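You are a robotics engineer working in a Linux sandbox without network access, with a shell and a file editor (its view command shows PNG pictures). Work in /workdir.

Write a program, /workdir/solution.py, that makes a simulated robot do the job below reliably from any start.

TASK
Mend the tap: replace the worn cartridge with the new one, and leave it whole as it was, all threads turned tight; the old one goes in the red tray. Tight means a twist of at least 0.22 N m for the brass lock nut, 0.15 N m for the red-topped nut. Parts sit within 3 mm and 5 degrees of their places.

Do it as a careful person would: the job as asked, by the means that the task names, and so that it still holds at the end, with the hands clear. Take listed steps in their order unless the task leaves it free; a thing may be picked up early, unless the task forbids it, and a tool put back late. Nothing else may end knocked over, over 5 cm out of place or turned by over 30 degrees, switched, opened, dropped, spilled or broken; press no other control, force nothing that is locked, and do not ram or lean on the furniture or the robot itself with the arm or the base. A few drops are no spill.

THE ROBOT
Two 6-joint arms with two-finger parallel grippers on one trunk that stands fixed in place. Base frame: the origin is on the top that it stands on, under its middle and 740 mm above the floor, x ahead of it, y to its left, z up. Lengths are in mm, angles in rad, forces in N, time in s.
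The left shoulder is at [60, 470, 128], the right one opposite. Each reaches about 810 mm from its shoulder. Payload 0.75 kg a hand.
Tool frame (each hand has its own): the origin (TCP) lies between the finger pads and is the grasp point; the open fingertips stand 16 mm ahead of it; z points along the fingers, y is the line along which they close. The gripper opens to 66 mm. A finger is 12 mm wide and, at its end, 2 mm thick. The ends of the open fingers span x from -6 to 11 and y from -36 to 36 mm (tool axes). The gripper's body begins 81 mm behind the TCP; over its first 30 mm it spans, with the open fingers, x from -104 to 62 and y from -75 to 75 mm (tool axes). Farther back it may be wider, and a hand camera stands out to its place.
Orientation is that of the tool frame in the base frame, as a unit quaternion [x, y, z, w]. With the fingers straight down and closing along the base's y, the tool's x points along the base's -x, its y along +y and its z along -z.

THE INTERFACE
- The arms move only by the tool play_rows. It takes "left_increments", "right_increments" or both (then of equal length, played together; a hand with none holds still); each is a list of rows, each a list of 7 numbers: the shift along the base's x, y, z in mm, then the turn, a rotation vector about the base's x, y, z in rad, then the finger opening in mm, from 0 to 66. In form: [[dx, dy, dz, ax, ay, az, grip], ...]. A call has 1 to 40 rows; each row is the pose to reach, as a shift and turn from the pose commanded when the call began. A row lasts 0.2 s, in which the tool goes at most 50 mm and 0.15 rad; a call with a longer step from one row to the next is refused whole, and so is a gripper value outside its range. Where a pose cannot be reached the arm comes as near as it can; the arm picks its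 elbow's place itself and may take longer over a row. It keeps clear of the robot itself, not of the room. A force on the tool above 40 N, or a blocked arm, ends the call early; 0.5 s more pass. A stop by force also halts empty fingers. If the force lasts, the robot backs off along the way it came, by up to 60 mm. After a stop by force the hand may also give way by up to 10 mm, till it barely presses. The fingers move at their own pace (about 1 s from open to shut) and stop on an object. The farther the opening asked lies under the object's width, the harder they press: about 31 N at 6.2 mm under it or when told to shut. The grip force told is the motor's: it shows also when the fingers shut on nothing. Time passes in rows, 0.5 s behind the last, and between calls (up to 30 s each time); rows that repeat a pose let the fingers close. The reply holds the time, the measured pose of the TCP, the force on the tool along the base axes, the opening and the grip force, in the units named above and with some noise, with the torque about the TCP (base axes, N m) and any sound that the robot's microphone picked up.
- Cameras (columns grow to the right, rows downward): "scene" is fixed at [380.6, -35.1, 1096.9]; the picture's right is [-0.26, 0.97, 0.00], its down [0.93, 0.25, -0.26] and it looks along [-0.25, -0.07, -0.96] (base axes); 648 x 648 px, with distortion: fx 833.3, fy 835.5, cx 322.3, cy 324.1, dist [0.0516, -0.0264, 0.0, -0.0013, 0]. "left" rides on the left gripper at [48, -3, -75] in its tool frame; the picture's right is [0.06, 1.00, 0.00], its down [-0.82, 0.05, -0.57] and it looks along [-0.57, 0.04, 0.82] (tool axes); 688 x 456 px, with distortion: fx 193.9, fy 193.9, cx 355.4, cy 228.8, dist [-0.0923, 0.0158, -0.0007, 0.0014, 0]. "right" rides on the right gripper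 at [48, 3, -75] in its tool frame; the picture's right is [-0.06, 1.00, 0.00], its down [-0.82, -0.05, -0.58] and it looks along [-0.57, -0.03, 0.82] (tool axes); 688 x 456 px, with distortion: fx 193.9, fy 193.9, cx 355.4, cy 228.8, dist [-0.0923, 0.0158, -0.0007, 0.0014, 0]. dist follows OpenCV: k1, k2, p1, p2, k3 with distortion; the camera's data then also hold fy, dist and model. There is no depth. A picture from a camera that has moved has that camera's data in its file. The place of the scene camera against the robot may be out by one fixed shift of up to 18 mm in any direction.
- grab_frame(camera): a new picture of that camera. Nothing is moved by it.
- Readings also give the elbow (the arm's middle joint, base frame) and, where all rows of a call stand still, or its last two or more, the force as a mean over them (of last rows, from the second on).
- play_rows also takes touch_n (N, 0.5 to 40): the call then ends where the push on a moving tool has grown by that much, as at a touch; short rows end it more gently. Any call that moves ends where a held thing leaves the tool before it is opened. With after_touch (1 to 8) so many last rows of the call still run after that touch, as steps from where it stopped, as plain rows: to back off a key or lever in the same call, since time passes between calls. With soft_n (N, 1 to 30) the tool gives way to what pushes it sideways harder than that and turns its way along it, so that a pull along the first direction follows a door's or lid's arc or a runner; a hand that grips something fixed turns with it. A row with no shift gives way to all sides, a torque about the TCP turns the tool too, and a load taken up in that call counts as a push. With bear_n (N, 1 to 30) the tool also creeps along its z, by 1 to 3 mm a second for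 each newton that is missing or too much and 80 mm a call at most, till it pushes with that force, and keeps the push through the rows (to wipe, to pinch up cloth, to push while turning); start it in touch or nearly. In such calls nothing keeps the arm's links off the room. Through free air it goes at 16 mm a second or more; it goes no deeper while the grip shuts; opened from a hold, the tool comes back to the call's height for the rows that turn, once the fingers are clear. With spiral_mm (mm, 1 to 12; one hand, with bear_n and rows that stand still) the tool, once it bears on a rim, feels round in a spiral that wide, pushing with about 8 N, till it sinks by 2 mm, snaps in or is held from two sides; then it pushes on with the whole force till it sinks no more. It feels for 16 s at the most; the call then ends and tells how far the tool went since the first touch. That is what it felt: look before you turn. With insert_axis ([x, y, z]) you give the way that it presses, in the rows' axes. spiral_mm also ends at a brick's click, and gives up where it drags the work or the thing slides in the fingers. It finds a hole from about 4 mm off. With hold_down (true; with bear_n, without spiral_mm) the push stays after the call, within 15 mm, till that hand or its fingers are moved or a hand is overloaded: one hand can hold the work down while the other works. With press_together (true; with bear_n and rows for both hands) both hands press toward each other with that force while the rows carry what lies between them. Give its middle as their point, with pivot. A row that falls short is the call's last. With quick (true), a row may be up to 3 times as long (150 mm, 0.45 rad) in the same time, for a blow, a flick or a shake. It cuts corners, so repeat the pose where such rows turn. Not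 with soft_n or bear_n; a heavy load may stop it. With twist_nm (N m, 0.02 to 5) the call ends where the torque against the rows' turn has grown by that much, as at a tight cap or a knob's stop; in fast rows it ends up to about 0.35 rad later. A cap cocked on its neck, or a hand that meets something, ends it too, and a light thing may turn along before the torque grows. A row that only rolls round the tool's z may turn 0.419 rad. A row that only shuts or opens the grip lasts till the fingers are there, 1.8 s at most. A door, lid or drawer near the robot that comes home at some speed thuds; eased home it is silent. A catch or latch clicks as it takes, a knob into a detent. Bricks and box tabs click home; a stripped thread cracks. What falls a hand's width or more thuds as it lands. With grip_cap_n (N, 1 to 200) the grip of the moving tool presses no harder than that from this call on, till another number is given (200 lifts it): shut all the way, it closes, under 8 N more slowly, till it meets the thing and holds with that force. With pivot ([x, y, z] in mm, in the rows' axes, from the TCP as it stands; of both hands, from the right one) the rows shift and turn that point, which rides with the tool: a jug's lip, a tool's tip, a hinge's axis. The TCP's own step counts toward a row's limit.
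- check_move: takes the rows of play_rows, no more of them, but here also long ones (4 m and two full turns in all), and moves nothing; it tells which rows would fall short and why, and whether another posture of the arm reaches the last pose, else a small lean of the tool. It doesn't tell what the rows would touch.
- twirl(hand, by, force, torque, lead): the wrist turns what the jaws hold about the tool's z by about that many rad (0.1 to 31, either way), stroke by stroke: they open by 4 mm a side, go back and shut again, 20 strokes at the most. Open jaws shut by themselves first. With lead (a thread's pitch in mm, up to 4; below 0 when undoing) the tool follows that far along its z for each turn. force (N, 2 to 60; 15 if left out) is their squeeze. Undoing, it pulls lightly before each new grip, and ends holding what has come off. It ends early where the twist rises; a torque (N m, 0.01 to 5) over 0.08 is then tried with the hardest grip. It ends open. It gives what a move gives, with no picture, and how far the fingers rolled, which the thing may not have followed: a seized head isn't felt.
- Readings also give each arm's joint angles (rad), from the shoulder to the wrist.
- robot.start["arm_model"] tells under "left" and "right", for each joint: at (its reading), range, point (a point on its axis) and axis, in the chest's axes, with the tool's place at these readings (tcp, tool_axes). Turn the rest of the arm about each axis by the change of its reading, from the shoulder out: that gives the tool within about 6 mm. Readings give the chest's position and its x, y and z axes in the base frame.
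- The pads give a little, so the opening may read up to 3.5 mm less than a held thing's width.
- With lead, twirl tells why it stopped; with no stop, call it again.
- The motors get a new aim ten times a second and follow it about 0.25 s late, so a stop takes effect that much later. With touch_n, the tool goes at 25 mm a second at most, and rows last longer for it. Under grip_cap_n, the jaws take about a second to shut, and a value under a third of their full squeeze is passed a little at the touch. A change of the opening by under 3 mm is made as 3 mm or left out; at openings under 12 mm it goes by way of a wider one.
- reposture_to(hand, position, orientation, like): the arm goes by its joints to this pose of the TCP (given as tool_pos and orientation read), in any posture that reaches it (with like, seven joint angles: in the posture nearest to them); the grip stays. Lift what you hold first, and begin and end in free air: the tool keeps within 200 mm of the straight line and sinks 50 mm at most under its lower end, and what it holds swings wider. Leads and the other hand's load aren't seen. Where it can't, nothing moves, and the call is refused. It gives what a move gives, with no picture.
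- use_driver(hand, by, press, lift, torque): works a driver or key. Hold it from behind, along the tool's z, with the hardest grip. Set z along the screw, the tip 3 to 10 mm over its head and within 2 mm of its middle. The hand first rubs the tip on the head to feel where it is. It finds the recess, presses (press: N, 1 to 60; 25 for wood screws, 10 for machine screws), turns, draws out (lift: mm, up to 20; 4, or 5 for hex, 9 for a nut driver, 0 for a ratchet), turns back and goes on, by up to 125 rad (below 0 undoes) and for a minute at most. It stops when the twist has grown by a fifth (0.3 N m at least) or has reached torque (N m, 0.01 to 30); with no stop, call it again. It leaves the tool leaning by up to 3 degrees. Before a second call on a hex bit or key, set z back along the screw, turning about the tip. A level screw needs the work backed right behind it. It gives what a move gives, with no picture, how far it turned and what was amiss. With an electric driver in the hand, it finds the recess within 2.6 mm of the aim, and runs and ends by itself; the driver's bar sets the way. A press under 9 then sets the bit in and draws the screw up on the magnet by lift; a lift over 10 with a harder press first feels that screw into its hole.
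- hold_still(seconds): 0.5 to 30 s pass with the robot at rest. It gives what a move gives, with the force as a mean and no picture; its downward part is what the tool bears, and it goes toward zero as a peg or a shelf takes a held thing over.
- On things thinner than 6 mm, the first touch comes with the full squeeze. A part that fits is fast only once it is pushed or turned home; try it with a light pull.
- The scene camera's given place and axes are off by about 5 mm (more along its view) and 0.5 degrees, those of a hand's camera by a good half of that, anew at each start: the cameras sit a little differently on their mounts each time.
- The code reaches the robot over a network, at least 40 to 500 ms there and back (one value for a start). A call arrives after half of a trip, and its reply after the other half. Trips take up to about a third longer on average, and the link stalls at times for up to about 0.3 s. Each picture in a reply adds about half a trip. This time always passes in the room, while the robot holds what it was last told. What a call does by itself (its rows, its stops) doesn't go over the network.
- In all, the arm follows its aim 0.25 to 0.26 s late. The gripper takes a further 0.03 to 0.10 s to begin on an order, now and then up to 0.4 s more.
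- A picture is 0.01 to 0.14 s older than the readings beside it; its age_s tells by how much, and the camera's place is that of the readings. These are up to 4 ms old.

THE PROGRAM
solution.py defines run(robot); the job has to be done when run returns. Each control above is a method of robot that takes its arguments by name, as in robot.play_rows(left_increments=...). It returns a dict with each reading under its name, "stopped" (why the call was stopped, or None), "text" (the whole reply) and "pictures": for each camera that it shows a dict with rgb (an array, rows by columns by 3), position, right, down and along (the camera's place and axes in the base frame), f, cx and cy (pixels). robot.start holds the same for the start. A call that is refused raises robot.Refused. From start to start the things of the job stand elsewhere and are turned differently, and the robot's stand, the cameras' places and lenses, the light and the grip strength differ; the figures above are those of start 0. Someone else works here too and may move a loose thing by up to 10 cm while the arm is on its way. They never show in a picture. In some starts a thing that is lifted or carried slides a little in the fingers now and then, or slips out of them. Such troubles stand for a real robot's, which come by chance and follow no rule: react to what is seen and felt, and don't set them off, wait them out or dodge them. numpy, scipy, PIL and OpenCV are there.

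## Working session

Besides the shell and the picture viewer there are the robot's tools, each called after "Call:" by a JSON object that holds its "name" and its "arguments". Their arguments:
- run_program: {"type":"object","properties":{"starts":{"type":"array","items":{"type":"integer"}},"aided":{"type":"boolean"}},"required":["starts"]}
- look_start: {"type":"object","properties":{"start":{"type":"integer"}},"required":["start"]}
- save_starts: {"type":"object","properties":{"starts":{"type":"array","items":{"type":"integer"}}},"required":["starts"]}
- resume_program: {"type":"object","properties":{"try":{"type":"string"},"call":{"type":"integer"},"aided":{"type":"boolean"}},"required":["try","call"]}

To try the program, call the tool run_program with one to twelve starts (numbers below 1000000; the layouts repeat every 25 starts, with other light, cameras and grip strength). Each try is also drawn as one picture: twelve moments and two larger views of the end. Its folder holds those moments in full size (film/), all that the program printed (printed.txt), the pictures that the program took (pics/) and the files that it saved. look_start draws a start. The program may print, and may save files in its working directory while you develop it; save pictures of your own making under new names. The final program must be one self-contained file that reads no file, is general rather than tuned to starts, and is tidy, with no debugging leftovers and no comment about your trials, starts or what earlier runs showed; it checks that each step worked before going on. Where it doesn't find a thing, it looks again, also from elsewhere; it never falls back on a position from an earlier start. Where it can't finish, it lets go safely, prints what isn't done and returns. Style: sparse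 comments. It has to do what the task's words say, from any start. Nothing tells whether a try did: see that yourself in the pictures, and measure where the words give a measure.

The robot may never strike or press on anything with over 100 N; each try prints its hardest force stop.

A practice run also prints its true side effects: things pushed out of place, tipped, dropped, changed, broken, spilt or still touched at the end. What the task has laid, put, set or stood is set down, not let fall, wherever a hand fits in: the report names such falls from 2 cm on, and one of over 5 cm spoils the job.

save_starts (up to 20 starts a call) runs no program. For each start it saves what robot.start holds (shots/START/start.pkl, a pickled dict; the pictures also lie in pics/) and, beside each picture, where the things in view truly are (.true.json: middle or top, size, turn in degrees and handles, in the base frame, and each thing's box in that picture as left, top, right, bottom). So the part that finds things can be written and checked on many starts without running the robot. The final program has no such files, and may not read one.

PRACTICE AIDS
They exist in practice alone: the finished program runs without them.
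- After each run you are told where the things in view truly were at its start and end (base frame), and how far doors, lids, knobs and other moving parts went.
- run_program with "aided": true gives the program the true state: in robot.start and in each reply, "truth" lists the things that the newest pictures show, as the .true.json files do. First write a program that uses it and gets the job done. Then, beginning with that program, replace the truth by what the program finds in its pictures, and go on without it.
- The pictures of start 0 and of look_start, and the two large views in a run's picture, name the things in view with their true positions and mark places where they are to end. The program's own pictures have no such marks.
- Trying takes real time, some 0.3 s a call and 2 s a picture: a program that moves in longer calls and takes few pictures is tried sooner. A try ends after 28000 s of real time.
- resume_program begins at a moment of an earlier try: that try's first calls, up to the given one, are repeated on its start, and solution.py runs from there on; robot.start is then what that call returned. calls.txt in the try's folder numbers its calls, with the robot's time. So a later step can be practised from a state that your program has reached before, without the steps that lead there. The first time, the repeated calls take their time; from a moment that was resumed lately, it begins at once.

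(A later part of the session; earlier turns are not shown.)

```bash
cd /workdir; wc -l solution.py; sed -n 1,520p solution.py
```

```text
1585 solution.py
"""Replaces the tap's cartridge: strips the tap, swaps the cartridge and builds the tap up again."""
from itertools import product

import cv2
import numpy as np
from scipy import ndimage as ndi
from scipy.optimize import least_squares
from scipy.spatial.transform import Rotation as Rot

SIDE = {'right': 1.0, 'left': -1.0}
UP = np.array([0.0, 0.0, 1.0])
TOOL_LENGTH = 199.7
WRIST_REACH = 592.0
STIFFNESS = np.array([70.0, 160.0, 165.0, 80.0, 75.0, 21.0])
LAG = np.array([[-0.39, -1.85, -1.55, -0.09, -0.12, -0.13], [0.39, 1.1, 1.2, 0.09, 0.12, 0.13]]) / STIFFNESS

TABLE = np.array([114.0, 134.0, 156.0])
PLATE = (49.5, 64.5, 13.5)
RED_RIM = (11.75, 165.3)
STEM_TOP = 164.0
CELL = 5.0
PIVOT = np.array([2.0, 0.0, 10.0])
BACKDROP = -190.0


class Trouble(Exception):
    """A step failed and the job cannot go on."""


class Mishap(Trouble):
    """Something went wrong that a fresh look and another try may mend."""


class Slipped(Mishap):
    """A held part has left its place between the fingers."""


def rz(a):
    c, s = np.cos(a), np.sin(a)
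    return np.array([[c, -s, 0], [s, c, 0], [0, 0, 1.0]])


def ry(a):
    c, s = np.cos(a), np.sin(a)
    return np.array([[c, 0, s], [0, 1.0, 0], [-s, 0, c]])


def rotm(w):
    return Rot.from_rotvec(w).as_matrix()


def rotv(R):
    return Rot.from_matrix(R).as_rotvec()


def down(yaw, tilt=0.0):
    return rz(yaw) @ ry(np.pi + tilt)


def heading(R):
    return np.arctan2(-R[0, 1], R[1, 1])


def wrap(a, period=2 * np.pi):
    return (a + period / 2) % period - period / 2


def shoulder(hand):
    return np.array([60.0, -470.0 * SIDE[hand], 128.0])


def chain(hand, q):
    s = SIDE[hand]
    R1 = rz(s * q[0])
    R3 = R1 @ ry(q[1] + q[2])
    R4 = R3 @ rz(s * q[3])
    R5 = R4 @ ry(q[4])
    S = shoulder(hand)
    E = S + R1 @ ry(q[1]) @ [59.55, 0, 300.0]
    W = E + 300.0 * R3[:, 2]
    axes = np.array([s * UP, R1[:, 1], R1[:, 1], s * R3[:, 2], R4[:, 1], s * R5[:, 2]])
    return W + TOOL_LENGTH * R5[:, 2], R5 @ rz(s * q[5]), axes, np.array([S, S, E, W, W, W])


def fk(hand, q):
    return chain(hand, q)[:2]


def jacobian(hand, q):
    p, _, axes, points = chain(hand, q)
    return np.vstack([np.cross(axes, p - points).T, axes.T])


def ik(hand, p, R, roll=None):
    """Elbow-up joint angles for a tool pose, or None; the wrist roll is the one nearest to `roll`."""
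    s = SIDE[hand]
    w = p - TOOL_LENGTH * R[:, 2] - shoulder(hand)
    upper, fore, d = np.hypot(59.55, 300.0), 300.0, np.linalg.norm(w)
    if not 60 < d < upper + fore:
        return None
    waist = np.arctan2(w[1], w[0])
    line = np.arctan2(np.hypot(w[0], w[1]), w[2])
    q1 = line - np.arccos((upper ** 2 + d * d - fore ** 2) / (2 * upper * d)) - np.arctan2(59.55, 300.0)
    q12 = line + np.arccos((fore ** 2 + d * d - upper ** 2) / (2 * fore * d))
    roll = s * (waist - heading(R)) if roll is None else roll
    M = (rz(waist) @ ry(q12)).T @ R
    a, c = np.arctan2(M[1, 2], M[0, 2]), np.arctan2(M[2, 1], -M[2, 0])
    return np.array([s * waist, q1, q12 - q1, s * a, np.arccos(np.clip(M[2, 2], -1, 1)), roll + wrap(s * c - roll)])


class View:
    """One picture with its lens and the camera pose that goes with it."""

    def __init__(self, pic):
        self.develop(np.asarray(pic['rgb']).astype(np.float32))
        u, _, vt = np.linalg.svd(np.array([pic['right'], pic['down'], pic['along']], float).T)
        self.pose = np.array(pic['position'], float), u @ vt
        self.f = np.array([pic['f'], pic.get('fy', pic['f'])], float)
        self.c = np.array([pic['cx'], pic['cy']], float)
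        self.dist = np.array(pic.get('dist', np.zeros(5)), float)

    def develop(self, rgb):
        """Takes out the camera's brightness and colour cast, with the blue table top as the reference."""
        some = rgb[::4, ::4].reshape(-1, 3)
        some = some[(abs(blueness(some) - 0.17) < 0.11) & (some[:, 1] > 80)]
        self.rgb = rgb * (TABLE / np.median(some, 0)).astype(np.float32) if len(some) > 200 else rgb
        self.tint = cv2.GaussianBlur(self.rgb @ np.float32([[0.2, 0.9, 0], [0.2, -0.9, 1], [0.2, 0, -1]]), (0, 0), 0.5)
        slope = (cv2.Sobel(self.tint, -1, 1, 0) + 1j * cv2.Sobel(self.tint, -1, 0, 1)) / 8
        self.grain = ndi.gaussian_filter((slope ** 2).sum(2) / ((abs(slope) ** 2).sum(2) + 25), 0.8)
        r, g, b = np.moveaxis(cv2.GaussianBlur(self.rgb, (0, 0), 0.7) + 1, -1, 0)
        red = (r > 1.75 * g) & (r > 1.6 * b) & (r > 50)
        table = (abs(np.log(r / g) + 0.16) < 0.09) & (abs(np.log(b / g) - 0.15) < 0.08) & (g > 55)
        white = (abs(np.log(r / b)) < 0.17) & (g > 140)
        self.colours = {
            'red': red,
            'brass': (b < 0.8 * g) & (r > 0.95 * g) & (r > 40) & ~red,
            'blue': (r < 0.55 * b) & (g < 0.72 * b) & (b > 55),
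            'white': white,
            'table': table,
            'thing': ~table & (g > 75),
            'other': ~table,
            'pale': table | white,
            'ground': table | white | red}

    def project(self, P, pose=None):
        p, R = pose or self.pose
        X = (np.asarray(P, float) - p) @ R
        n = np.clip(X[..., :2] / np.maximum(X[..., 2:], 1e-3), -3, 3)
        x, y = n[..., 0], n[..., 1]
        k1, k2, p1, p2, k3 = self.dist
        r2 = np.minimum(x * x + y * y, 1.5 * ((self.c / self.f) ** 2).sum())
        g = 1 + r2 * (k1 + r2 * (k2 + r2 * k3))
        bent = [x * g + 2 * p1 * x * y + p2 * (r2 + 2 * x * x), y * g + p1 * (r2 + 2 * y * y) + 2 * p2 * x * y]
        return np.stack(bent, -1) * self.f + self.c

    def inside(self, uv, margin=0):
        rows, cols = self.rgb.shape[:2]
        return (uv[..., 0] >= margin) & (uv[..., 0] < cols - margin) & (uv[..., 1] >= margin) & (uv[..., 1] < rows - margin)

    def sample(self, uv, img=None):
        img = self.rgb if img is None else img
        if img.ndim == 3:
            return np.stack([self.sample(uv, img[..., k]) for k in range(3)], -1)
        return ndi.map_coordinates(img, [uv[..., 1], uv[..., 0]], order=1, mode='nearest')

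    def shows(self, colour, P):
        """Which of these points look that colour."""
        uv = np.rint(self.project(P)).astype(int)
        inside = self.inside(uv)
        return inside & self.colours[colour][uv[..., 1] * inside, uv[..., 0] * inside]


def ring(radius, z, n=32):
    a = np.arange(n) * 2 * np.pi / n
    out = np.c_[np.cos(a), np.sin(a), 0 * a]
    return out * radius + z * UP, out


def plate_outline():
    ends = [([s * PLATE[0], y, PLATE[2]], [s, 0, 0]) for s in (-1, 1) for y in np.arange(-58, 59, 4.0) if abs(y) > 13]
    sides = [([x, s * PLATE[1], PLATE[2]], [0, s, 0]) for s in (-1, 1) for x in np.arange(-44, 45, 3.0) if abs(x) > 16]
    return tuple(np.array(part, float) for part in zip(*(ends + sides)))


def finger_outline(opening):
    """Points and directions of the fingertips' silhouette in the tool frame, and the finger of each."""
    tip, heel = np.array([9.34, opening / 2 - 0.03, 16.56]), np.array([-2.51, opening / 2 + 1.02, 19.49])
    back, face = np.array([0.169, 0.546, -1]), np.array([-0.168, 0, -1])
    one = [(tip + back * t, -back) for t in np.arange(4, 17, 2.0)]
    one += [(tip + (heel - tip) * t, heel - tip) for t in (0.3, 0.45, 0.6, 0.75)]
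    one += [(heel + face * t, face) for t in np.arange(4, 25, 2.5)]
    P, T = (np.array(part) for part in zip(*one))
    return np.vstack([P, P * [1, -1, 1]]), np.vstack([T, T * [1, -1, 1]]), np.repeat([1, -1], len(P))


def normals(view, pose, P, out):
    """Pixels of points on a level outline, and the outline's outward normals in the picture."""
    uv = view.project(P, pose)
    t = view.project(P + 0.2 * np.cross(UP, out), pose) - uv
    n = np.c_[t[:, 1], -t[:, 0]]
    n /= np.linalg.norm(n, axis=1)[:, None] + 1e-9
    return uv, n * np.sign((n * (view.project(P + 0.2 * out, pose) - uv)).sum(1))[:, None]


def blueness(c):
    return (c[..., 2] - c[..., 0]) / (c[..., 2] + c[..., 0] + 1)


def plate_step(c, inner, outer):
    ok = (blueness(outer) > blueness(inner) + 0.07) & (abs(blueness(inner)) < 0.14) & (inner[..., 0] > outer[..., 0] + 20)
    return c[..., 0], ok & (outer[..., 2] > 0.35 * inner[..., 2])


def red_step(c, inner, outer):
    return c[..., 0] - c[..., 1], (inner[..., 0] > 1.8 * inner[..., 1]) & (outer[..., 0] < 1.6 * outer[..., 1] + 20)


def finger_step(c, inner, outer):
    return -c.mean(-1), (outer.min(-1) > inner.max(-1) + 20) & (np.ptp(inner, axis=-1) < 25)


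def find_edges(view, uv, n, reach, step, least=6.0):
    """Strongest fall of step's signal along each normal: which were found, and their pixels."""
    s = np.arange(-reach - 3, reach + 3.01, 0.25)
    c = view.sample(uv[:, None] + n[:, None] * s[:, None])
    signal, ok = step(c, np.roll(c, 10, 1), np.roll(c, -10, 1))
    g = -4 * ndi.gaussian_filter1d(signal, 3, axis=1, order=1)
    peak = ok & (g >= np.roll(g, 1, 1)) & (g > np.roll(g, -1, 1)) & (abs(s) <= reach) & (g > least)
    k, r = np.clip(np.argmax(np.where(peak, g, -1), 1), 1, len(s) - 2), np.arange(len(uv))
    shift = s[k] + 0.125 * (g[r, k - 1] - g[r, k + 1]) / np.minimum(g[r, k - 1] - 2 * g[r, k] + g[r, k + 1], -1e-6)
    return peak[r, k] & view.inside(uv, 6), uv + n * np.clip(shift, -reach - 1, reach + 1)[:, None]


def best_shift(view, uv, n, reach, signal):
    """The whole-pixel shift that puts an outline on the clearest fall of signal."""
    g = np.arange(-reach, reach + 1)
    shifts = np.stack(np.meshgrid(g, g), -1).reshape(-1, 1, 2)
    fall = view.sample(uv + shifts - 2 * n, signal) - view.sample(uv + shifts + 2 * n, signal)
    return shifts[np.clip(fall, -40, 40).sum(1).argmax(), 0]


def lathe(profile, creases=(), n=48):
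    """Edge elements of a turned solid: point, direction, the normals either side, and whether it always shows."""
    profile = np.array(profile, float)
    a = np.arange(n) * 2 * np.pi / n

    def spin(r, z, lag=0.0):
        return np.c_[r * np.cos(a + lag), r * np.sin(a + lag), z + 0 * a]

    runs = np.diff(profile, axis=0)
    faces = runs[:, ::-1] * [1, -1] / np.linalg.norm(runs, axis=1)[:, None]
    rows = []
    for k, (run, face) in enumerate(zip(runs, faces)):
        if k:
            thin = max(1, round(14 / profile[k, 0]))
            rows.append(np.c_[spin(*profile[k]), spin(1, 0, np.pi / 2), spin(*faces[k - 1]), spin(*face), [k in creases] * n][::thin])
        count = int(np.linalg.norm(run) / 2.2) if face[0] > 0.1 else 0
        for t in (np.arange(count) + 0.5) / max(count, 1):
            rows.append(np.c_[spin(*(profile[k] + t * run)), spin(*run), spin(*face, -np.pi / n), spin(*face, np.pi / n), 0 * a])
    return np.vstack(rows)


class Shape:
    """A turned part in its own frame: origin in the middle of its foot, z along its axis."""

    def __init__(self, profile, creases=(), knob=None):
        self.profile = np.array(profile, float)
        self.height = self.profile[:, 1].max()
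        self.elements = lathe(profile, creases)
        self.solid = ndi.binary_erosion(cv2.fillPoly(np.zeros((400, 160), np.uint8), [np.rint(4 * self.profile + 4).astype(np.int32)], 1))
        for k in range(4 if knob else 0):
            turn = rz(k * np.pi / 2) @ ry(np.pi / 2)
            e = lathe(knob[1], n=24)
            e[:, :12] = (e[:, :12].reshape(-1, 4, 3) @ turn.T).reshape(-1, 12)
            e[:, 2] += knob[0]
            self.elements = np.vstack([self.elements, e])

    def shows(self, P, eye):
        """Which points the part itself does not hide."""
        ray = (eye - P) / np.linalg.norm(eye - P, axis=1)[:, None]
        X = P[:, None] + ray[:, None] * np.arange(1.0, 60, 1.5)[:, None]
        cell = np.rint(4 * np.array([X[..., 2], np.hypot(X[..., 0], X[..., 1]) + 0.15]) + 4).astype(int)
        return ~self.solid[cell[0].clip(0, 399), cell[1].clip(0, 159)].any(1)

    def outline(self, eye):
        """Points and directions of the edges seen from eye."""
        e = self.elements
        a, b = (((eye - e[:, :3]) * e[:, k:k + 3]).sum(1) > 0 for k in (6, 9))
        e = e[(a != b) | (a & (e[:, 12] > 0))]
        e = e[self.shows(e[:, :3], eye)]
        return e[:, :3], e[:, 3:6]


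def colour_edges(view, uv, n, reach):
    """The clearest change of colour along each normal: which were found, and their pixels."""
    s = np.arange(-reach - 1, reach + 1.01, 0.25)
    c = view.sample(uv[:, None] + n[:, None] * s[:, None], view.tint)
    g = np.linalg.norm(np.gradient(c, 0.25, axis=1), axis=2)
    g = ndi.gaussian_filter1d(g, 2, axis=1, mode='nearest')
    peak = (g >= np.roll(g, 1, 1)) & (g > np.roll(g, -1, 1)) & (abs(s) <= reach) & (g > 3.5)
    k = np.clip(np.where(peak, g / (1 + (s / reach) ** 2), -1).argmax(1), 1, len(s) - 2)
    r = np.arange(len(uv))
    shift = s[k] + 0.125 * (g[r, k - 1] - g[r, k + 1]) / np.minimum(g[r, k - 1] - 2 * g[r, k] + g[r, k + 1], -1e-6)
    return peak[r, k] & view.inside(uv, 4), uv + n * np.clip(shift, -reach, reach)[:, None]


def traced(view, shape, p, R):
    """A posed shape's visible edges: points in its own frame, their pixels and normals."""
    P, T = shape.outline((view.pose[0] - p) @ R)
    uv = view.project(P @ R.T + p)
    t = view.project((P + 0.02 * T) @ R.T + p) - uv
    return P, uv, t[:, ::-1] * [1, -1] / (np.linalg.norm(t, axis=1)[:, None] + 1e-9)


def align(view, shape, p, R, shifts):
    """How well the best of these shifts lays a posed shape's outline on the picture's edges, and that shift."""
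    _, uv, n = traced(view, shape, p, R)
    middle = p + R[:, 2] * shape.height / 2
    uv = np.rint(uv[::2] + (view.project(middle + shifts) - view.project(middle))[:, None]).astype(int)
    inside = view.inside(uv)
    agree = (view.grain[uv[..., 1] * inside, uv[..., 0] * inside] * (n[::2] @ [1, -1j]) ** 2).real
    scores = (agree * inside).mean(1)
    return scores.max(), shifts[scores.argmax()]


def fit_shape(view, shape, p, R, spread, reaches=(4, 2.5, 1.5)):
    """Refines a pose on the picture's edges; spread is how far its shift and turn may be out.

    Returns the pose and the share of the outline that lies on an edge; knobs count more, as they tell the turn.
    """
    x, spread = np.zeros(6), np.asarray(spread, float)

    def posed(x):
        return p + x[:3], rotm(x[3:]) @ R

    def gaps(x):
        q, Q = posed(x)
        return ((view.project(P @ Q.T + q) - uv) * n).sum(1)

    for reach in reaches:
        P, uv, n = traced(view, shape, *posed(x))
        found, uv = colour_edges(view, uv, n, reach)
        J = np.array([(gaps(x + d) - gaps(x)) * 100 for d in np.diag(spread) / 100]).T
        for _ in range(6):
            e = gaps(x)
            w = found / (1 + (e / (0.25 * reach)) ** 2)
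            x -= spread * np.linalg.solve((J.T * w) @ J + np.eye(6), (J.T * w) @ e + x / spread)
    on_knob = np.hypot(P[:, 0], P[:, 1]) > shape.profile[:, 0].max() + 1
    return *posed(x), float(np.average(found & (abs(gaps(x)) < 0.8), weights=1 + 4 * on_knob))


def lattice(middle, half, step):
    """A square of level points round middle."""
    g = np.arange(-half, half + 1e-6, step)
    return np.stack(np.meshgrid(g, g, [0.0], indexing='ij'), -1)[:, :, 0] + middle


def corners(x, y, z):
    return np.array([[a * x, b * y, z] for a in (1, -1) for b in (1, -1)], float)


def likeness(view, marks, places, R):
    """How well the coloured marks of a thing standing at each place agree with the picture, from 0 to 1."""
    shares = [view.shows(colour, places[:, None] + P @ R.T).mean(1) for colour, P in marks]
    return np.prod(np.array(shares) + 0.01, 0) ** (1 / len(marks))


def turns_in(period, step=0.2):
    count = int(round(period / step)) if period else 1
    return (np.arange(count) - count // 2) * (period or 0) / count


def guesses(view, marks, places, period=None, step=0.2, apart=25.0, most=3, bias=0.0):
    """The likeliest places and turns for a thing with these marks, best first, each with its likeness."""
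    places, turns = places.reshape(-1, 3), turns_in(period, step)
    colour, P = marks[0]
    places = places[view.shows(colour, places[:, None] + P[::3]).mean(1) > 0.3]
    scores = np.array([likeness(view, marks, places, rz(turn)) * (1 - bias * abs(turn)) for turn in turns])
    found = []
    while len(found) < most and scores.size and scores.max() > 0.3:
        k, best = np.unravel_index(scores.argmax(), scores.shape)
        near = np.linalg.norm(places - places[best], axis=1) < apart
        weight = np.maximum(scores - 0.93 * scores.max(), 0) * near
        weight /= weight.sum()
        turn = turns[k] + weight.sum(1) @ np.clip(wrap(turns - turns[k], period or 1), -0.3, 0.3)
        found.append((weight.sum(0) @ places, turn, scores.max()))
        scores[:, near] = 0
    return found


TAP_MARKS = [
    ('brass', ring(19, 103, 12)[0]),
    ('white', np.vstack([corners(44, 59, 13.5), corners(44, 35, 13.5), corners(22, 59, 13.5)])),
    ('table', np.vstack([corners(59, 58, 4), corners(59, 35, 4), corners(44, 74, 4), corners(25, 74, 4)])),
    ('thing', np.vstack([corners(44, 59, 13.5), [[0, -76, 2], [0, 76, 2]]])),
    ('thing', np.array([[65, 0, 50], [80, 0, 52], [95, 0, 52], [108, 0, 47], [115, 0, 35.0]]))]
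RED_MARK = ('red', ring(5, 166, 6)[0])


def spot_tap(view, middle, half, marks=()):
    """The tap's place and turn in the view's frame, or None."""
    found = guesses(view, [*marks, *TAP_MARKS], lattice(middle, half, 4), 2 * np.pi, 0.13, 60, 1, 0.06)
    return found[0][:2] if found and found[0][2] > 0.65 else None


def sag(q):
    """How far gravity pulls the joints past their command."""
    forearm = np.sin(q[1] + q[2])
    return np.array([0, 0.009 * forearm + 0.012 * np.sin(q[1] + 0.2), 0.011 * forearm, 0, 0, 0])


class Arm:
    """One arm, worked in the tap's frame (origin on the table under its axis).

    cal holds the tap's place and turn, the joints' reading errors and the camera's mounting error.
    """

    JOINTS = [0, 1, 3, 4, 5, 6]
    SPREAD = np.r_[30, 30, 8, 0.1, 0.005, [0.035] * 5, 3, 3, 3, [0.005] * 3]

    def __init__(self, robot, hand):
        self.robot, self.hand = robot, hand
        self.limits = np.array(robot.start['arm_model'][hand]['range'])[self.JOINTS].T
        self.expect(np.zeros(3), 0.0)
        self.read(robot.start)
        self.aim = self.felt_aim()
        self.grip = 66.0
        self.holds, self.gap, self.view = None, 0.0, None
        self.trim = 1.0
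        s = SIDE[hand]
        self.mount = np.array([47.6, 2.9 * s, -75.1]), Rot.from_matrix(
            [[-0.06 * s, -0.8168, -0.5738], [0.9982, -0.0493 * s, -0.0343 * s], [0, -0.5749, 0.8182]]).as_matrix()

    def expect(self, place, turn):
        """Begins a calibration from a guess of the tap's place and turn in the base frame."""
        self.prior = np.r_[place, turn, np.zeros(12)]
        self.cal = self.prior.copy()
        self.sightings = []

    def joints_at(self, p, R, guess):
        q = ik(self.hand, p, R, guess[5])
        return guess if q is None or abs(q - guess).max() > 0.1 else q

    def read(self, reply):
        h = self.hand
        told = np.array(reply[h + '_joint angles'])[self.JOINTS]
        self.q = self.joints_at(np.array(reply[h + '_tool_pos']), Rot.from_quat(reply[h + '_orientation']).as_matrix(), told)
        self.opening = reply[h + '_opening']
        steady = h + '_mean force' in reply and not reply.get('stopped')
        self.force = np.array(reply[h + ('_mean force' if steady else '_ft_force')])
        self.torque = np.array(reply[h + '_ft_torque'])
        self.reply = reply

    def tool(self, q=None, cal=None):
        cal = self.cal if cal is None else cal
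        p, R = fk(self.hand, (self.q if q is None else q) + cal[4:10])
        back = rz(-cal[3])
        return back @ (p - cal[:3]), back @ R

    def place(self):
        return self.tool()[0]

    def ahead(self):
        """The yaw at which the hand faces the way the robot does."""
        return -self.cal[3]

    def yaw(self, R=None):
        R = self.tool()[1] if R is None else R
        return self.ahead() + wrap(heading(R) - self.ahead())

    def eye(self, cal=None):
        cal = self.cal if cal is None else cal
        return self.mount[0] + cal[10:13], rotm(cal[13:]) @ self.mount[1]

    def camera(self, q, cal=None):
        (p, R), (e, E) = self.tool(q, cal), self.eye(cal)
        return p + R @ e, R @ E

    def from_base(self, p):
        return (np.asarray(p, float) - self.cal[:3]) @ rz(self.cal[3])

    def to_base(self, p):
        return rz(self.cal[3]) @ p + self.cal[:3]

    def solve(self, p, R):
        q = ik(self.hand, self.to_base(p), rz(self.cal[3]) @ R)
        return None if q is None else q - self.cal[4:10]

    def can_take(self, p, R):
        q = self.solve(p, R)
        return q is not None and q[4] > 0.45 and bool(np.all((q > self.limits[0] + 0.12) & (q < self.limits[1] - 0.12)))

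    def ceiling(self, p):
        """The greatest height that the downward hand reaches over p."""
        out, foot = self.from_base(shoulder(self.hand)), p[:2]
        spare = WRIST_REACH ** 2 - ((foot - out[:2]) ** 2).sum()
        return out[2] - TOOL_LENGTH + np.sqrt(max(spare, 0))

    def within_reach(self, p):
        """p, or the nearest place at its height that the downward hand reaches."""
        out = self.from_base(shoulder(self.hand))
        most = np.sqrt((WRIST_REACH - 1) ** 2 - (p[2] + TOOL_LENGTH - out[2]) ** 2)
        away = (p - out)[:2]
        return np.r_[out[:2] + away * min(1, most / np.linalg.norm(away)), p[2]]

    def felt_aim(self):
        """The joints' command as the motors' effort shows it."""
        _, _, axes, points = chain(self.hand, self.q)
        effort = np.r_[np.cross(axes[:3], points[3] - points[:3]) @ self.force / 1000, axes[3:] @ self.torque]
        return self.q - sag(self.q) - effort / STIFFNESS

    def led(self, path):
        """Commands for a path of joint angles, each ahead by the lag that friction will cause."""
        lead = np.clip(self.aim + sag(self.q) - self.q, *LAG)
        last, aims = self.q.copy(), []
        for q in path:
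            moves = abs(q - last) > 4e-4
            lead = np.where(moves, np.where(q > last, LAG[1], LAG[0]), lead)
            last = np.where(moves, q, last)
            aims.append(q - sag(q) + lead)
```

```bash
cd /workdir; sed -n 520,900p solution.py
```

```text
            aims.append(q - sag(q) + lead)
        return aims

    def send(self, aims, grip=None, rest=2, free=False, **options):
        """Plays joint commands. In free air the motors' effort corrects the running account of the command."""
        self.grip = self.grip if grip is None else grip
        p0, R0 = fk(self.hand, self.aim)
        poses = [fk(self.hand, aim) for aim in aims + aims[-1:] * rest]
        rows = [[float(v) for v in (*(p - p0), *rotv(R @ R0.T), self.grip)] for p, R in poses]
        try:
            self.read(self.robot.play_rows(**{self.hand + '_increments': rows}, **options))
        except self.robot.Refused as why:
            self.aim = self.felt_aim()
            raise Mishap('a move of the %s arm was refused: %s' % (self.hand, why))
        trust = 1.0 if self.reply['stopped'] or 'out of reach' in self.reply['text'] else 0.5 * free
        self.aim = aims[-1] + trust * (self.felt_aim() - aims[-1])
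        if self.holds and self.opening < self.gap - 4:
            slipped, self.holds = self.holds, None
            raise Slipped('the %s slipped in the fingers' % slipped.name)
        return self.reply['stopped']

    def play(self, path, grip=None, rest=2, **options):
        return self.send(self.led(path), grip, rest, **options)

    def fingers(self, grip):
        self.send([self.aim], grip, rest=1)

    def slack(self):
        """Takes the load off the joints where they stand."""
        goal = self.q - sag(self.q) + LAG.mean(0)
        self.send(list(np.linspace(self.aim, goal, int(abs(goal - self.aim).max() / 0.05) + 2)[1:]), rest=1)

    def release(self, grip):
        self.slack()
        self.holds = None
        self.fingers(min(max(grip, self.opening + 8), 66))

    def roll(self, by, **options):
        """Turns the hand about its axis, anticlockwise as seen from above."""
        by *= -SIDE[self.hand]
        n = int(np.ceil(abs(by) / 0.38))
        start = np.r_[self.aim[:5], self.q[5] + LAG[int(by > 0), 5]]
        return self.send([start + np.r_[0, 0, 0, 0, 0, by * (k + 1) / n] for k in range(n)], rest=1, **options)

    def bear(self, q, force):
        """Presses straight down with this force from the posture q."""
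        effort = -force * jacobian(self.hand, q)[2] / 1000
        aim = q - sag(q) + effort / STIFFNESS + np.where(abs(effort) > 0.3, np.where(effort > 0, LAG[1], LAG[0]), 0)
        self.send([(self.aim + aim) / 2, aim])

    def line(self, p, R, speed, ease=True):
        p0, R0 = self.tool()
        swing = self.yaw(R) - self.yaw()
        lean = rotv(R @ (rz(swing) @ R0).T)
        n = max(np.linalg.norm(p - p0) / (0.2 * speed), (abs(swing) + np.linalg.norm(lean)) / 0.125) * (1.5 if ease else 1)
        t = np.linspace(0, 1, int(n) + 2)[1:]
        path = [self.solve(p0 + (p - p0) * s, rotm(lean * s) @ rz(swing * s) @ R0) for s in (t * t * (3 - 2 * t) if ease else t)]
        if any(q is None for q in path):
            raise Trouble('a pose is out of reach of the %s arm' % self.hand)
        return path

    def move(self, p, R=None, speed=170.0, grip=None, tol=None, free=True):
        """Straight move; with tol, nudges until the tool is that near."""
        p, R = np.asarray(p, float), self.tool()[1] if R is None else R
        path = self.line(p, R, speed)
        for k in range(0, len(path), 36):
            if self.play(path[k:k + 36], grip, free=free):
                raise Mishap('the %s arm was stopped: %s' % (self.hand, self.reply['stopped']))
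        if np.linalg.norm(self.place() - p) > 18:
            raise Mishap('the %s arm fell short of its aim' % self.hand)
        if tol:
            self.settle(p, R, tol)

    def settle(self, p, R, tol):
        goal = self.solve(p, R)
        for _ in range(3):
            now, Rn = self.tool()
            if np.linalg.norm((now - p) * [1, 1, 0.7]) < tol and np.linalg.norm(rotv(Rn @ R.T)) < 0.015 * tol:
                break
            self.play([self.q + (goal - self.q) * 0.5, goal], free=True)

    def lower(self, p, R, step, steer=True):
        """Goes down to p in steps; False if something holds the tool back. Steering trims the hand's drift to the shoulder."""
        top = self.place()[2]
        out = (p - self.from_base(shoulder(self.hand)))[:2]
        out /= np.linalg.norm(out)
        for z in np.linspace(top, p[2], int(np.ceil(max(top - p[2] - 1, 0) / step)) + 1)[1:]:
            self.play(self.line(np.r_[p[:2] + self.trim * out, z], R, 30, ease=False), rest=1)
            lag = self.place()[2] - z
            if self.reply['stopped'] or lag > 6 or self.force[2] > (6.5 if lag > 3 else 12.5):
                return False
            self.trim = np.clip(self.trim + 0.35 * steer * (p - self.place())[:2] @ out, -2.5, 3.5)
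        return True

    def look(self):
        view = View(self.robot.grab_frame(camera=self.hand)['pictures'][self.hand])
        R = view.pose[1] @ self.mount[1].T
        view.q = self.joints_at(view.pose[0] - R @ self.mount[0], R, self.q)
        view.opening = self.opening
        view.pose = self.camera(view.q)
        self.view = view
        return view

    def misfit(self, cal):
        out = [(cal - self.prior) / self.SPREAD]
        for view, of_fingers, P, uv, n in self.sightings:
            pose = self.eye(cal) if of_fingers else self.camera(view.q, cal)
            out.append(((view.project(P, pose) - uv) * n).sum(1) / (0.6 if of_fingers else 0.4))
        return np.concatenate(out)

    def refit(self):
        self.cal = least_squares(self.misfit, self.cal, loss='soft_l1', x_scale=self.SPREAD, max_nfev=15).x

    def sight_fingers(self, view):
        """Adds the fingertips in a picture to the calibration."""
        P, T, finger = finger_outline(view.opening)
        uv = view.project(P, self.eye())
        t = view.project(P + 0.05 * T, self.eye()) - uv
        n = np.c_[-t[:, 1], t[:, 0]] * finger[:, None]
        n /= np.linalg.norm(n, axis=1)[:, None]
        dark = -view.rgb.mean(2)
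        for s in (1, -1):
            uv[finger == s] += best_shift(view, uv[finger == s], n[finger == s], 22, dark)
        found, uv = find_edges(view, uv, n, 3, finger_step)
        self.sightings.append((view, True, P[found], uv[found], n[found]))
        self.refit()

    def sight_tap(self, view):
        """Adds the plate's outline and the red nut's rim in a picture to the calibration; False if they don't fit."""
        outlines = [(plate_outline(), plate_step, view.rgb[..., 0]), (ring(*RED_RIM), red_step, view.rgb[..., 0] - view.rgb[..., 1])]
        known, before = len(self.sightings), self.cal
        for search, reach in ((25, 6), (6, 4), (0, 2)):
            del self.sightings[known:]
            for (P, out), step, signal in outlines:
                uv, n = normals(view, self.camera(view.q), P, out)
                if search:
                    uv += best_shift(view, uv, n, search, signal)
                found, uv = find_edges(view, uv, n, reach, step)
                self.sightings.append((view, False, P[found], uv[found], n[found]))
            self.refit()
        view.pose = self.camera(view.q)
        if sum((abs(((view.project(P) - uv) * n).sum(1)) < 0.7).sum() for _, _, P, uv, n in self.sightings[known:]) > 35:
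            return True
        del self.sightings[known:]
        self.cal = before
        return False


class Thread:
    """run: the turn from the first bite to the seat; stiffness: N m a rad once seated; tight and aim: twists."""

    def __init__(self, run, rise, stiffness, tight, aim):
        self.run, self.rise, self.stiffness, self.tight, self.aim = run, rise, stiffness, tight, aim


class Rest:
    """A way for a part to rest, its top leaning by tilt towards x or skew from it; the origin is on the ground under its middle.

    A leaning hand grips it at hold up its axis, with a gap within widths.
    To turn the part towards upright, the hand goes from the first tilt of stroke to the second.
    """

    def __init__(self, part, tilt, marks=None, ground='ground', hold=None, widths=None, stroke=(0.66, -0.82), skew=0.0):
        self.tilt, self.stroke = tilt, stroke
        level = tilt in (0, np.pi)
        self.period = part.period if level else 2 * np.pi
        self.R = rz(skew) @ ry(tilt) @ rz(0 if level else (part.period or 0) / 2 - skew)
        self.middle = min(19, part.hang - 10, part.shape.height - 12 if tilt == np.pi else 99)
        self.widths = widths or (part.shape.height - 8 if tilt == np.pi / 2 else part.width - 2.6, part.width + 2.6)
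        body = part.shape.elements[:, :3] @ self.R.T - self.middle * self.R[:, 2]
        self.height, self.top = -body[:, 2].min(), np.ptp(body[:, 2])
        self.foot = self.height * UP - self.middle * self.R[:, 2]
        self.hold = self.foot + (hold or self.middle) * self.R[:, 2]
        self.radius = np.linalg.norm(body[:, :2], axis=1).max()
        out = ring(1, 0, 12)[1]
        rim = body[(body @ out.T).argmax(0)] * [1, 1, 0] + 9 * out
        self.marks = [(colour, P @ self.R.T + self.foot) for colour, P in marks or part.marks] + [(ground, rim)]

    def pose(self, at, turn):
        return at + rz(turn) @ self.foot, rz(turn) @ self.R

    def gripped_from(self, at, turn, yaw, tilt):
        """The place of a leaning hand that grips it."""
        return at + rz(turn) @ self.hold - down(yaw, tilt) @ PIVOT


class Part:
    """A part of the tap, and where it was last seen or left.

    seat is the height of its foot on the tap and entry that at which it begins to engage;
    hang is the TCP's height over its foot in a grip, and width the fingers' gap on it.
    While it is held, a hand tilted by lean sets it down in its rest, with its top pointing swing from the hand's yaw.
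    missed holds the places at which, and the orientations in which, the hand has failed to take it.
    perches are the ways it can catch askew on the tap: its foot's offset and height, and its tilt.
    """

    def __init__(self, name, shape, marks, seat, entry, hang, width, thread=None, period=None):
        self.name, self.shape, self.marks = name, shape, marks
        self.seat, self.entry, self.hang, self.width, self.thread, self.period = seat, entry, hang, width, thread, period
        self.clear = STEM_TOP if seat + shape.height != STEM_TOP else entry
        self.upright = self.rest = Rest(self, 0)
        self.toppled = [Rest(self, np.pi / 2), Rest(self, np.pi)]
        self.radius = self.upright.radius
        self.at, self.turn = seat * UP, 0.0
        self.axis, self.home_turn = np.zeros(3), 0.0
        self.on_tap = True
        self.held, self.lean, self.swing = None, 0.0, 0.0
        self.missed, self.perches = [], []

    @property
    def opening(self):
        return min(self.rest.widths[1] + 13.4, 66)

    def body(self):
        """Points of the held part, in the frame of the upright hand at yaw 0."""
        return self.shape.elements[:, :3] @ self.held[1].T + self.held[0]

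    def hanging(self):
        return -self.body()[:, 2].min()

    def ready(self):
        """Whether it is held as the tap needs it."""
        return self.rest is self.upright and not self.lean

    def failed_grips(self):
        return [R for at, R in self.missed if np.linalg.norm(at - self.at) < 25]

    def column(self):
        return [*self.at[:2], self.rest.radius, self.at[2] + self.rest.top]


def tap_parts():
    """The red nut, handle, dome, lock nut, worn cartridge and new cartridge."""
    def band(radius, z):
        return ring(radius, z, 12)[0]

    stem = ('brass', np.array([[0, 0, z] for z in (42, 46, 56, 68, 80.0)]))
    cartridge = Shape([(0, 0), (15.75, 0), (15.9, 29.5), (10.65, 29.51), (10.65, 38.5), (6.65, 38.51), (6.65, 48.7),
                       (3.78, 48.71), (3.78, 88), (0, 88)])
    cross = Shape([(4.35, 8), (4.35, 0), (10.8, 0), (16.4, 6), (17.6, 23.2), (14.2, 28), (4.35, 28), (4.35, 20)], (1, 2, 4, 5, 6),
                  (17, [(4, 17.5), (4.001, 21.5), (5.8, 25.2), (5.8, 27.9), (4, 28.8), (0, 29.1)]))
    cap = Shape([(4, 8), (4, 0), (12, 0), (12, 12.9), (8, 15.5), (0, 16.5)], (1, 3))
    bell = Shape([(12.2, 37.5), (12.3, 37.5), (24.5, 32), (25.5, 0), (28, 0), (28.2, 18), (26.5, 36.7), (23.3, 39.2),
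                  (12.25, 41.8), (12.25, 37.5)], (1, 3, 6, 8))
    sleeve = Shape([(11.9, 26), (12, 26), (20.5, 26), (20.5, 0), (23.5, 0), (23.5, 28.9), (11.95, 28.9), (11.95, 26)], (1, 3, 5, 6))
    red = Part('red-topped nut', cap, [('red', band(8, 14.5))], 152, STEM_TOP, 21.8, 23.5, Thread(18.9, 2.4, 0.74, 0.15, 0.22))
    handle = Part('cross handle', cross, [('other', band(10, 28)), ('brass', ring(25, 18, 4)[0])],
                  124, STEM_TOP, 27.5, 33.1, period=np.pi / 2)
    dome = Part('dome cover', bell, [('brass', np.vstack([band(23, 38), band(24, 8)])), ('other', band(25, 36))], 79, 111, 29.4, 55.2)
    lock = Part('lock nut', sleeve, [('brass', band(20, 29))], 81, 93, 28, 46.5, Thread(19.1, 4.4, 2.6, 0.22, 0.36))
    worn = Part('worn cartridge', cartridge, [('brass', band(11, 20)), stem], 76, 92, 39, 30.5)
    new = Part('new cartridge', cartridge, [('blue', band(11, 15)), stem], 76, 92, 39, 30.5)

    red.upright = red.rest = Rest(red, 0, ground='pale')
    red.toppled = [Rest(red, np.pi / 2, [('brass', band(7, 6)), ('red', np.array([[-4, y, 15] for y in (-5, 0, 5)]))]),
                   Rest(red, np.pi, [('brass', band(8, 1))])]
    handle.toppled = [Rest(handle, 0.82, widths=(30, 44), stroke=(0.66, -0.16)),
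                      *[Rest(handle, 0.6, widths=(30, 44), stroke=(0.44, -0.1), skew=skew) for skew in (-0.5, 0.5)],
                      Rest(handle, np.pi, hold=9, widths=(27, 44), stroke=(0.78, -1.0))]
    for part in worn, new:
        part.toppled = [Rest(part, np.pi / 2, hold=64, widths=(4.5, 14))]
        part.perches = [(7 - 16 * tilt, 79 + 13 * tilt, tilt) for tilt in np.linspace(0.25, 1.3, 6)] + [(-15.5, 104, 1.64)]
    handle.perches = [(0, 160.5, 0.62)]
    dome.perches = [(1, 124, 0.57), *np.linspace((-7, 127, 0.8), (2.5, 139.5, 1.29), 4)]
    lock.perches = list(np.linspace((-8.5, 131.5, 0.77), (-3, 143, 1.25), 4))
    return red, handle, dome, lock, worn, new


def clearance(p, yaw, opening, columns, load=None, tilt=0.0):
    """The least gap between the hand at p and upright columns (x, y, radius, top)."""
    half = opening / 2
    slabs = [[-12, 12, half + 12, -20], [-15, 15, half + 23, -2], [-18, 18, half + 35, 18], [-24, 24, 76, 40], [-65, -40, 12, 65],
             [-32, 32, 76, 72], [0, 115, 27, 81], [-32, 32, 76, 110], [-32, 32, 45, 150], [-32, 32, 45, 200]]
    if load:
        low, high = load.body().min(0), load.body().max(0)
        slabs.append([low[0], high[0], high[1], low[2]])
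    back, front, side, level = np.array(slabs, float).T[:, :, None]
    c, s = np.cos(tilt), np.sin(tilt)
    back, front, bottom = c * back + s * level, c * front + s * level, c * level - np.maximum(s * back, s * front)
    x, y = ((columns[:, :2] - p[:2]) @ rz(yaw)[:2, :2]).T
    beside = np.hypot(np.maximum(0, np.maximum(back - x, x - front)), np.maximum(0, abs(y) - side)) - columns[:, 2]
    return np.maximum(beside, p[2] + bottom - columns[:, 3]).min()


class Bench:
    """What is known of the table top, and how the hands get about on it."""

    def __init__(self, robot):
        self.robot = robot
        self.arms = [Arm(robot, hand) for hand in SIDE]
        self.main, self.busy = self.arms[0], None
        self.parts = tap_parts()
        self.red, self.handle, self.dome, self.lock, self.worn, self.new = self.parts
        self.new.on_tap, self.new.at = False, None
        self.tray, self.tray_turn = None, 0.0
        self.cells = lattice(np.zeros(3), 480, CELL)
        self.bare = np.zeros(self.cells.shape[:2], bool)

    def columns(self, arm, but=None):
        """Everything that stands on the table, as (x, y, radius, top)."""
        robot = [(0, 0, 50, 45), (0, 0, 42, 110)] + [(-0.27 * rise, 0, 20, 160 + rise) for rise in range(0, 300, 50)]
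        robot += [(*shoulder(hand)[:2], *size) for hand in SIDE for size in ((115, 25), (80, 230))]
        out = [[*np.mean([a.from_base((x, y, 0))[:2] for a in self.arms], 0), radius, top] for x, y, radius, top in robot]
        out += [[0, 0, 22, 92], [0, 76, 14, 6], [0, -76, 14, 6]] + [[x, 0, 12, 62] for x in range(30, 120, 17)]
        out += [[x, y, 36, 14] for x, y, _ in corners(22, 37, 0)]
        out += [part.column() for part in self.parts if part.at is not None and part is not but and part is not arm.holds]
        if self.tray is not None:
            walls = [rz(self.tray_turn + k * np.pi / 2) @ [68, y, 0] for k in range(4) for y in np.linspace(-68, 68, 12)[1:]]
            out += [[*(self.tray + p)[:2], 8, 30] for p in walls]
        return np.array(out, float)

    def yaws(self, arm, p, opening, options=None, but=None):
        """Yaws for the hand at p and its clearance at each, -inf out of reach; things right under it don't count."""
        columns = self.columns(arm, but)
        columns = columns[np.linalg.norm(columns[:, :2] - p[:2], axis=1) > 35]
        options = arm.ahead() + np.arange(-21, 22) / 10 if options is None else np.asarray(options)
        able = [abs(yaw - arm.ahead()) < 2.15 and arm.can_take(p, down(yaw)) for yaw in options]
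        return options, np.where(able, [clearance(p, yaw, opening, columns) for yaw in options], -np.inf)

    def best_yaw(self, arm, p, opening, wish=None, options=None, but=None):
        options, gaps = self.yaws(arm, p, opening, options, but)
        if gaps.max() == -np.inf:
            raise Trouble('a place is out of reach of the %s arm' % arm.hand)
        return options[np.argmax(np.minimum(gaps, 22) - 5 * abs(options - (arm.ahead() if wish is None else wish)))]

    def way_in(self, arm, p, yaw, tilt):
        """The places, high up and a step back, by which a leaning hand comes to p."""
        back = p - 70 * down(yaw, tilt)[:, 2]
        return np.r_[back[:2], min(190, arm.ceiling(back))], back

    def leeway(self, arm, part, spot, turn, yaw, tilt):
        """The clearance of a hand that leans to grip the part at spot, and of its way in; -inf out of reach."""
        p = part.rest.gripped_from(spot, turn, yaw, tilt)
        high, back = self.way_in(arm, p, yaw, tilt)
        poses = (p, tilt), (back, tilt), (high, tilt), (high, tilt / 2), (high, 0)
        if high[2] < 125 or abs(yaw - arm.ahead()) > 3 or not all(arm.can_take(q, down(yaw, t)) for q, t in poses):
            return -np.inf
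        if arm.to_base(back - TOOL_LENGTH * down(yaw, tilt)[:, 2])[0] < BACKDROP:
            return -np.inf
        columns = self.columns(arm, part)
        return min(clearance(q, yaw, part.opening, columns[columns[:, 3] > spot[2] + 2], tilt=t) for q, t in poses)

    def landing(self, arm, part, spot):
        """The clearance and the best yaw for setting the held part down at spot; a toppled one had best be fit to be turned there."""
        if part.ready():
            p = spot + part.hang * UP
            gap = self.yaws(arm, p, part.opening, but=part)[1].max()
            return gap, self.best_yaw(arm, p, part.opening) if gap > 0 else None
        found = []
        for yaw in arm.ahead() + np.arange(-11, 12) / 4:
            gap = self.leeway(arm, part, spot, yaw + part.swing, yaw, part.lean)
            for slip in (-0.2, 0.2) if part.rest.tilt and gap > 0 else ():
                turn = arm.ahead() + wrap(yaw + part.swing + slip - arm.ahead())
                gap = min(gap, max(self.leeway(arm, part, spot, turn, turn, part.rest.stroke[0]), 6))
            found.append((gap, yaw))
        return max(found, key=lambda f: min(f[0], 25) - 3 * abs(f[1] - arm.ahead()))

    def arc(self, arm, p, opening):
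        """The range of yaw through which the hand can turn at p."""
        options, gaps = self.yaws(arm, p, opening)
        for room in (18, 14, 10, 7):
            runs, _ = ndi.label(gaps >= min(room, gaps.max() - 10))
            free = options[runs == np.bincount(runs)[1:].argmax() + 1]
            if np.ptp(free) > 1.45:
                break
        middle = np.clip(arm.ahead(), min(free[0] + 1.6, free.mean()), max(free[-1] - 1.6, free.mean()))
        return max(free[0], middle - 1.6), min(free[-1], middle + 1.6)

    def travel(self, arm, p, yaw, grip=None):
        """Up, across by a clear way and down to p."""
        if self.busy not in (None, arm):
            self.park(self.busy)
        self.busy = arm
        start, first, columns = arm.place(), arm.yaw(), self.columns(arm)
        low = max(start[2], p[2], 102 + (arm.holds.hanging() if arm.holds else 20))
        home = arm.from_base(shoulder(arm.hand)) - (start + p) / 2
        detours = [0 * UP, rz(arm.ahead()) @ [90, 0, 0]] + [home * [far, far, 0] / np.linalg.norm(home) for far in (90, 180)]
        best = -np.inf, None
        for detour in detours:
            for level in np.arange(low, max(low + 1, 250), 15):
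                way = [start, (start + p) / 2 + detour, p] if detour.any() else [start, p]
```

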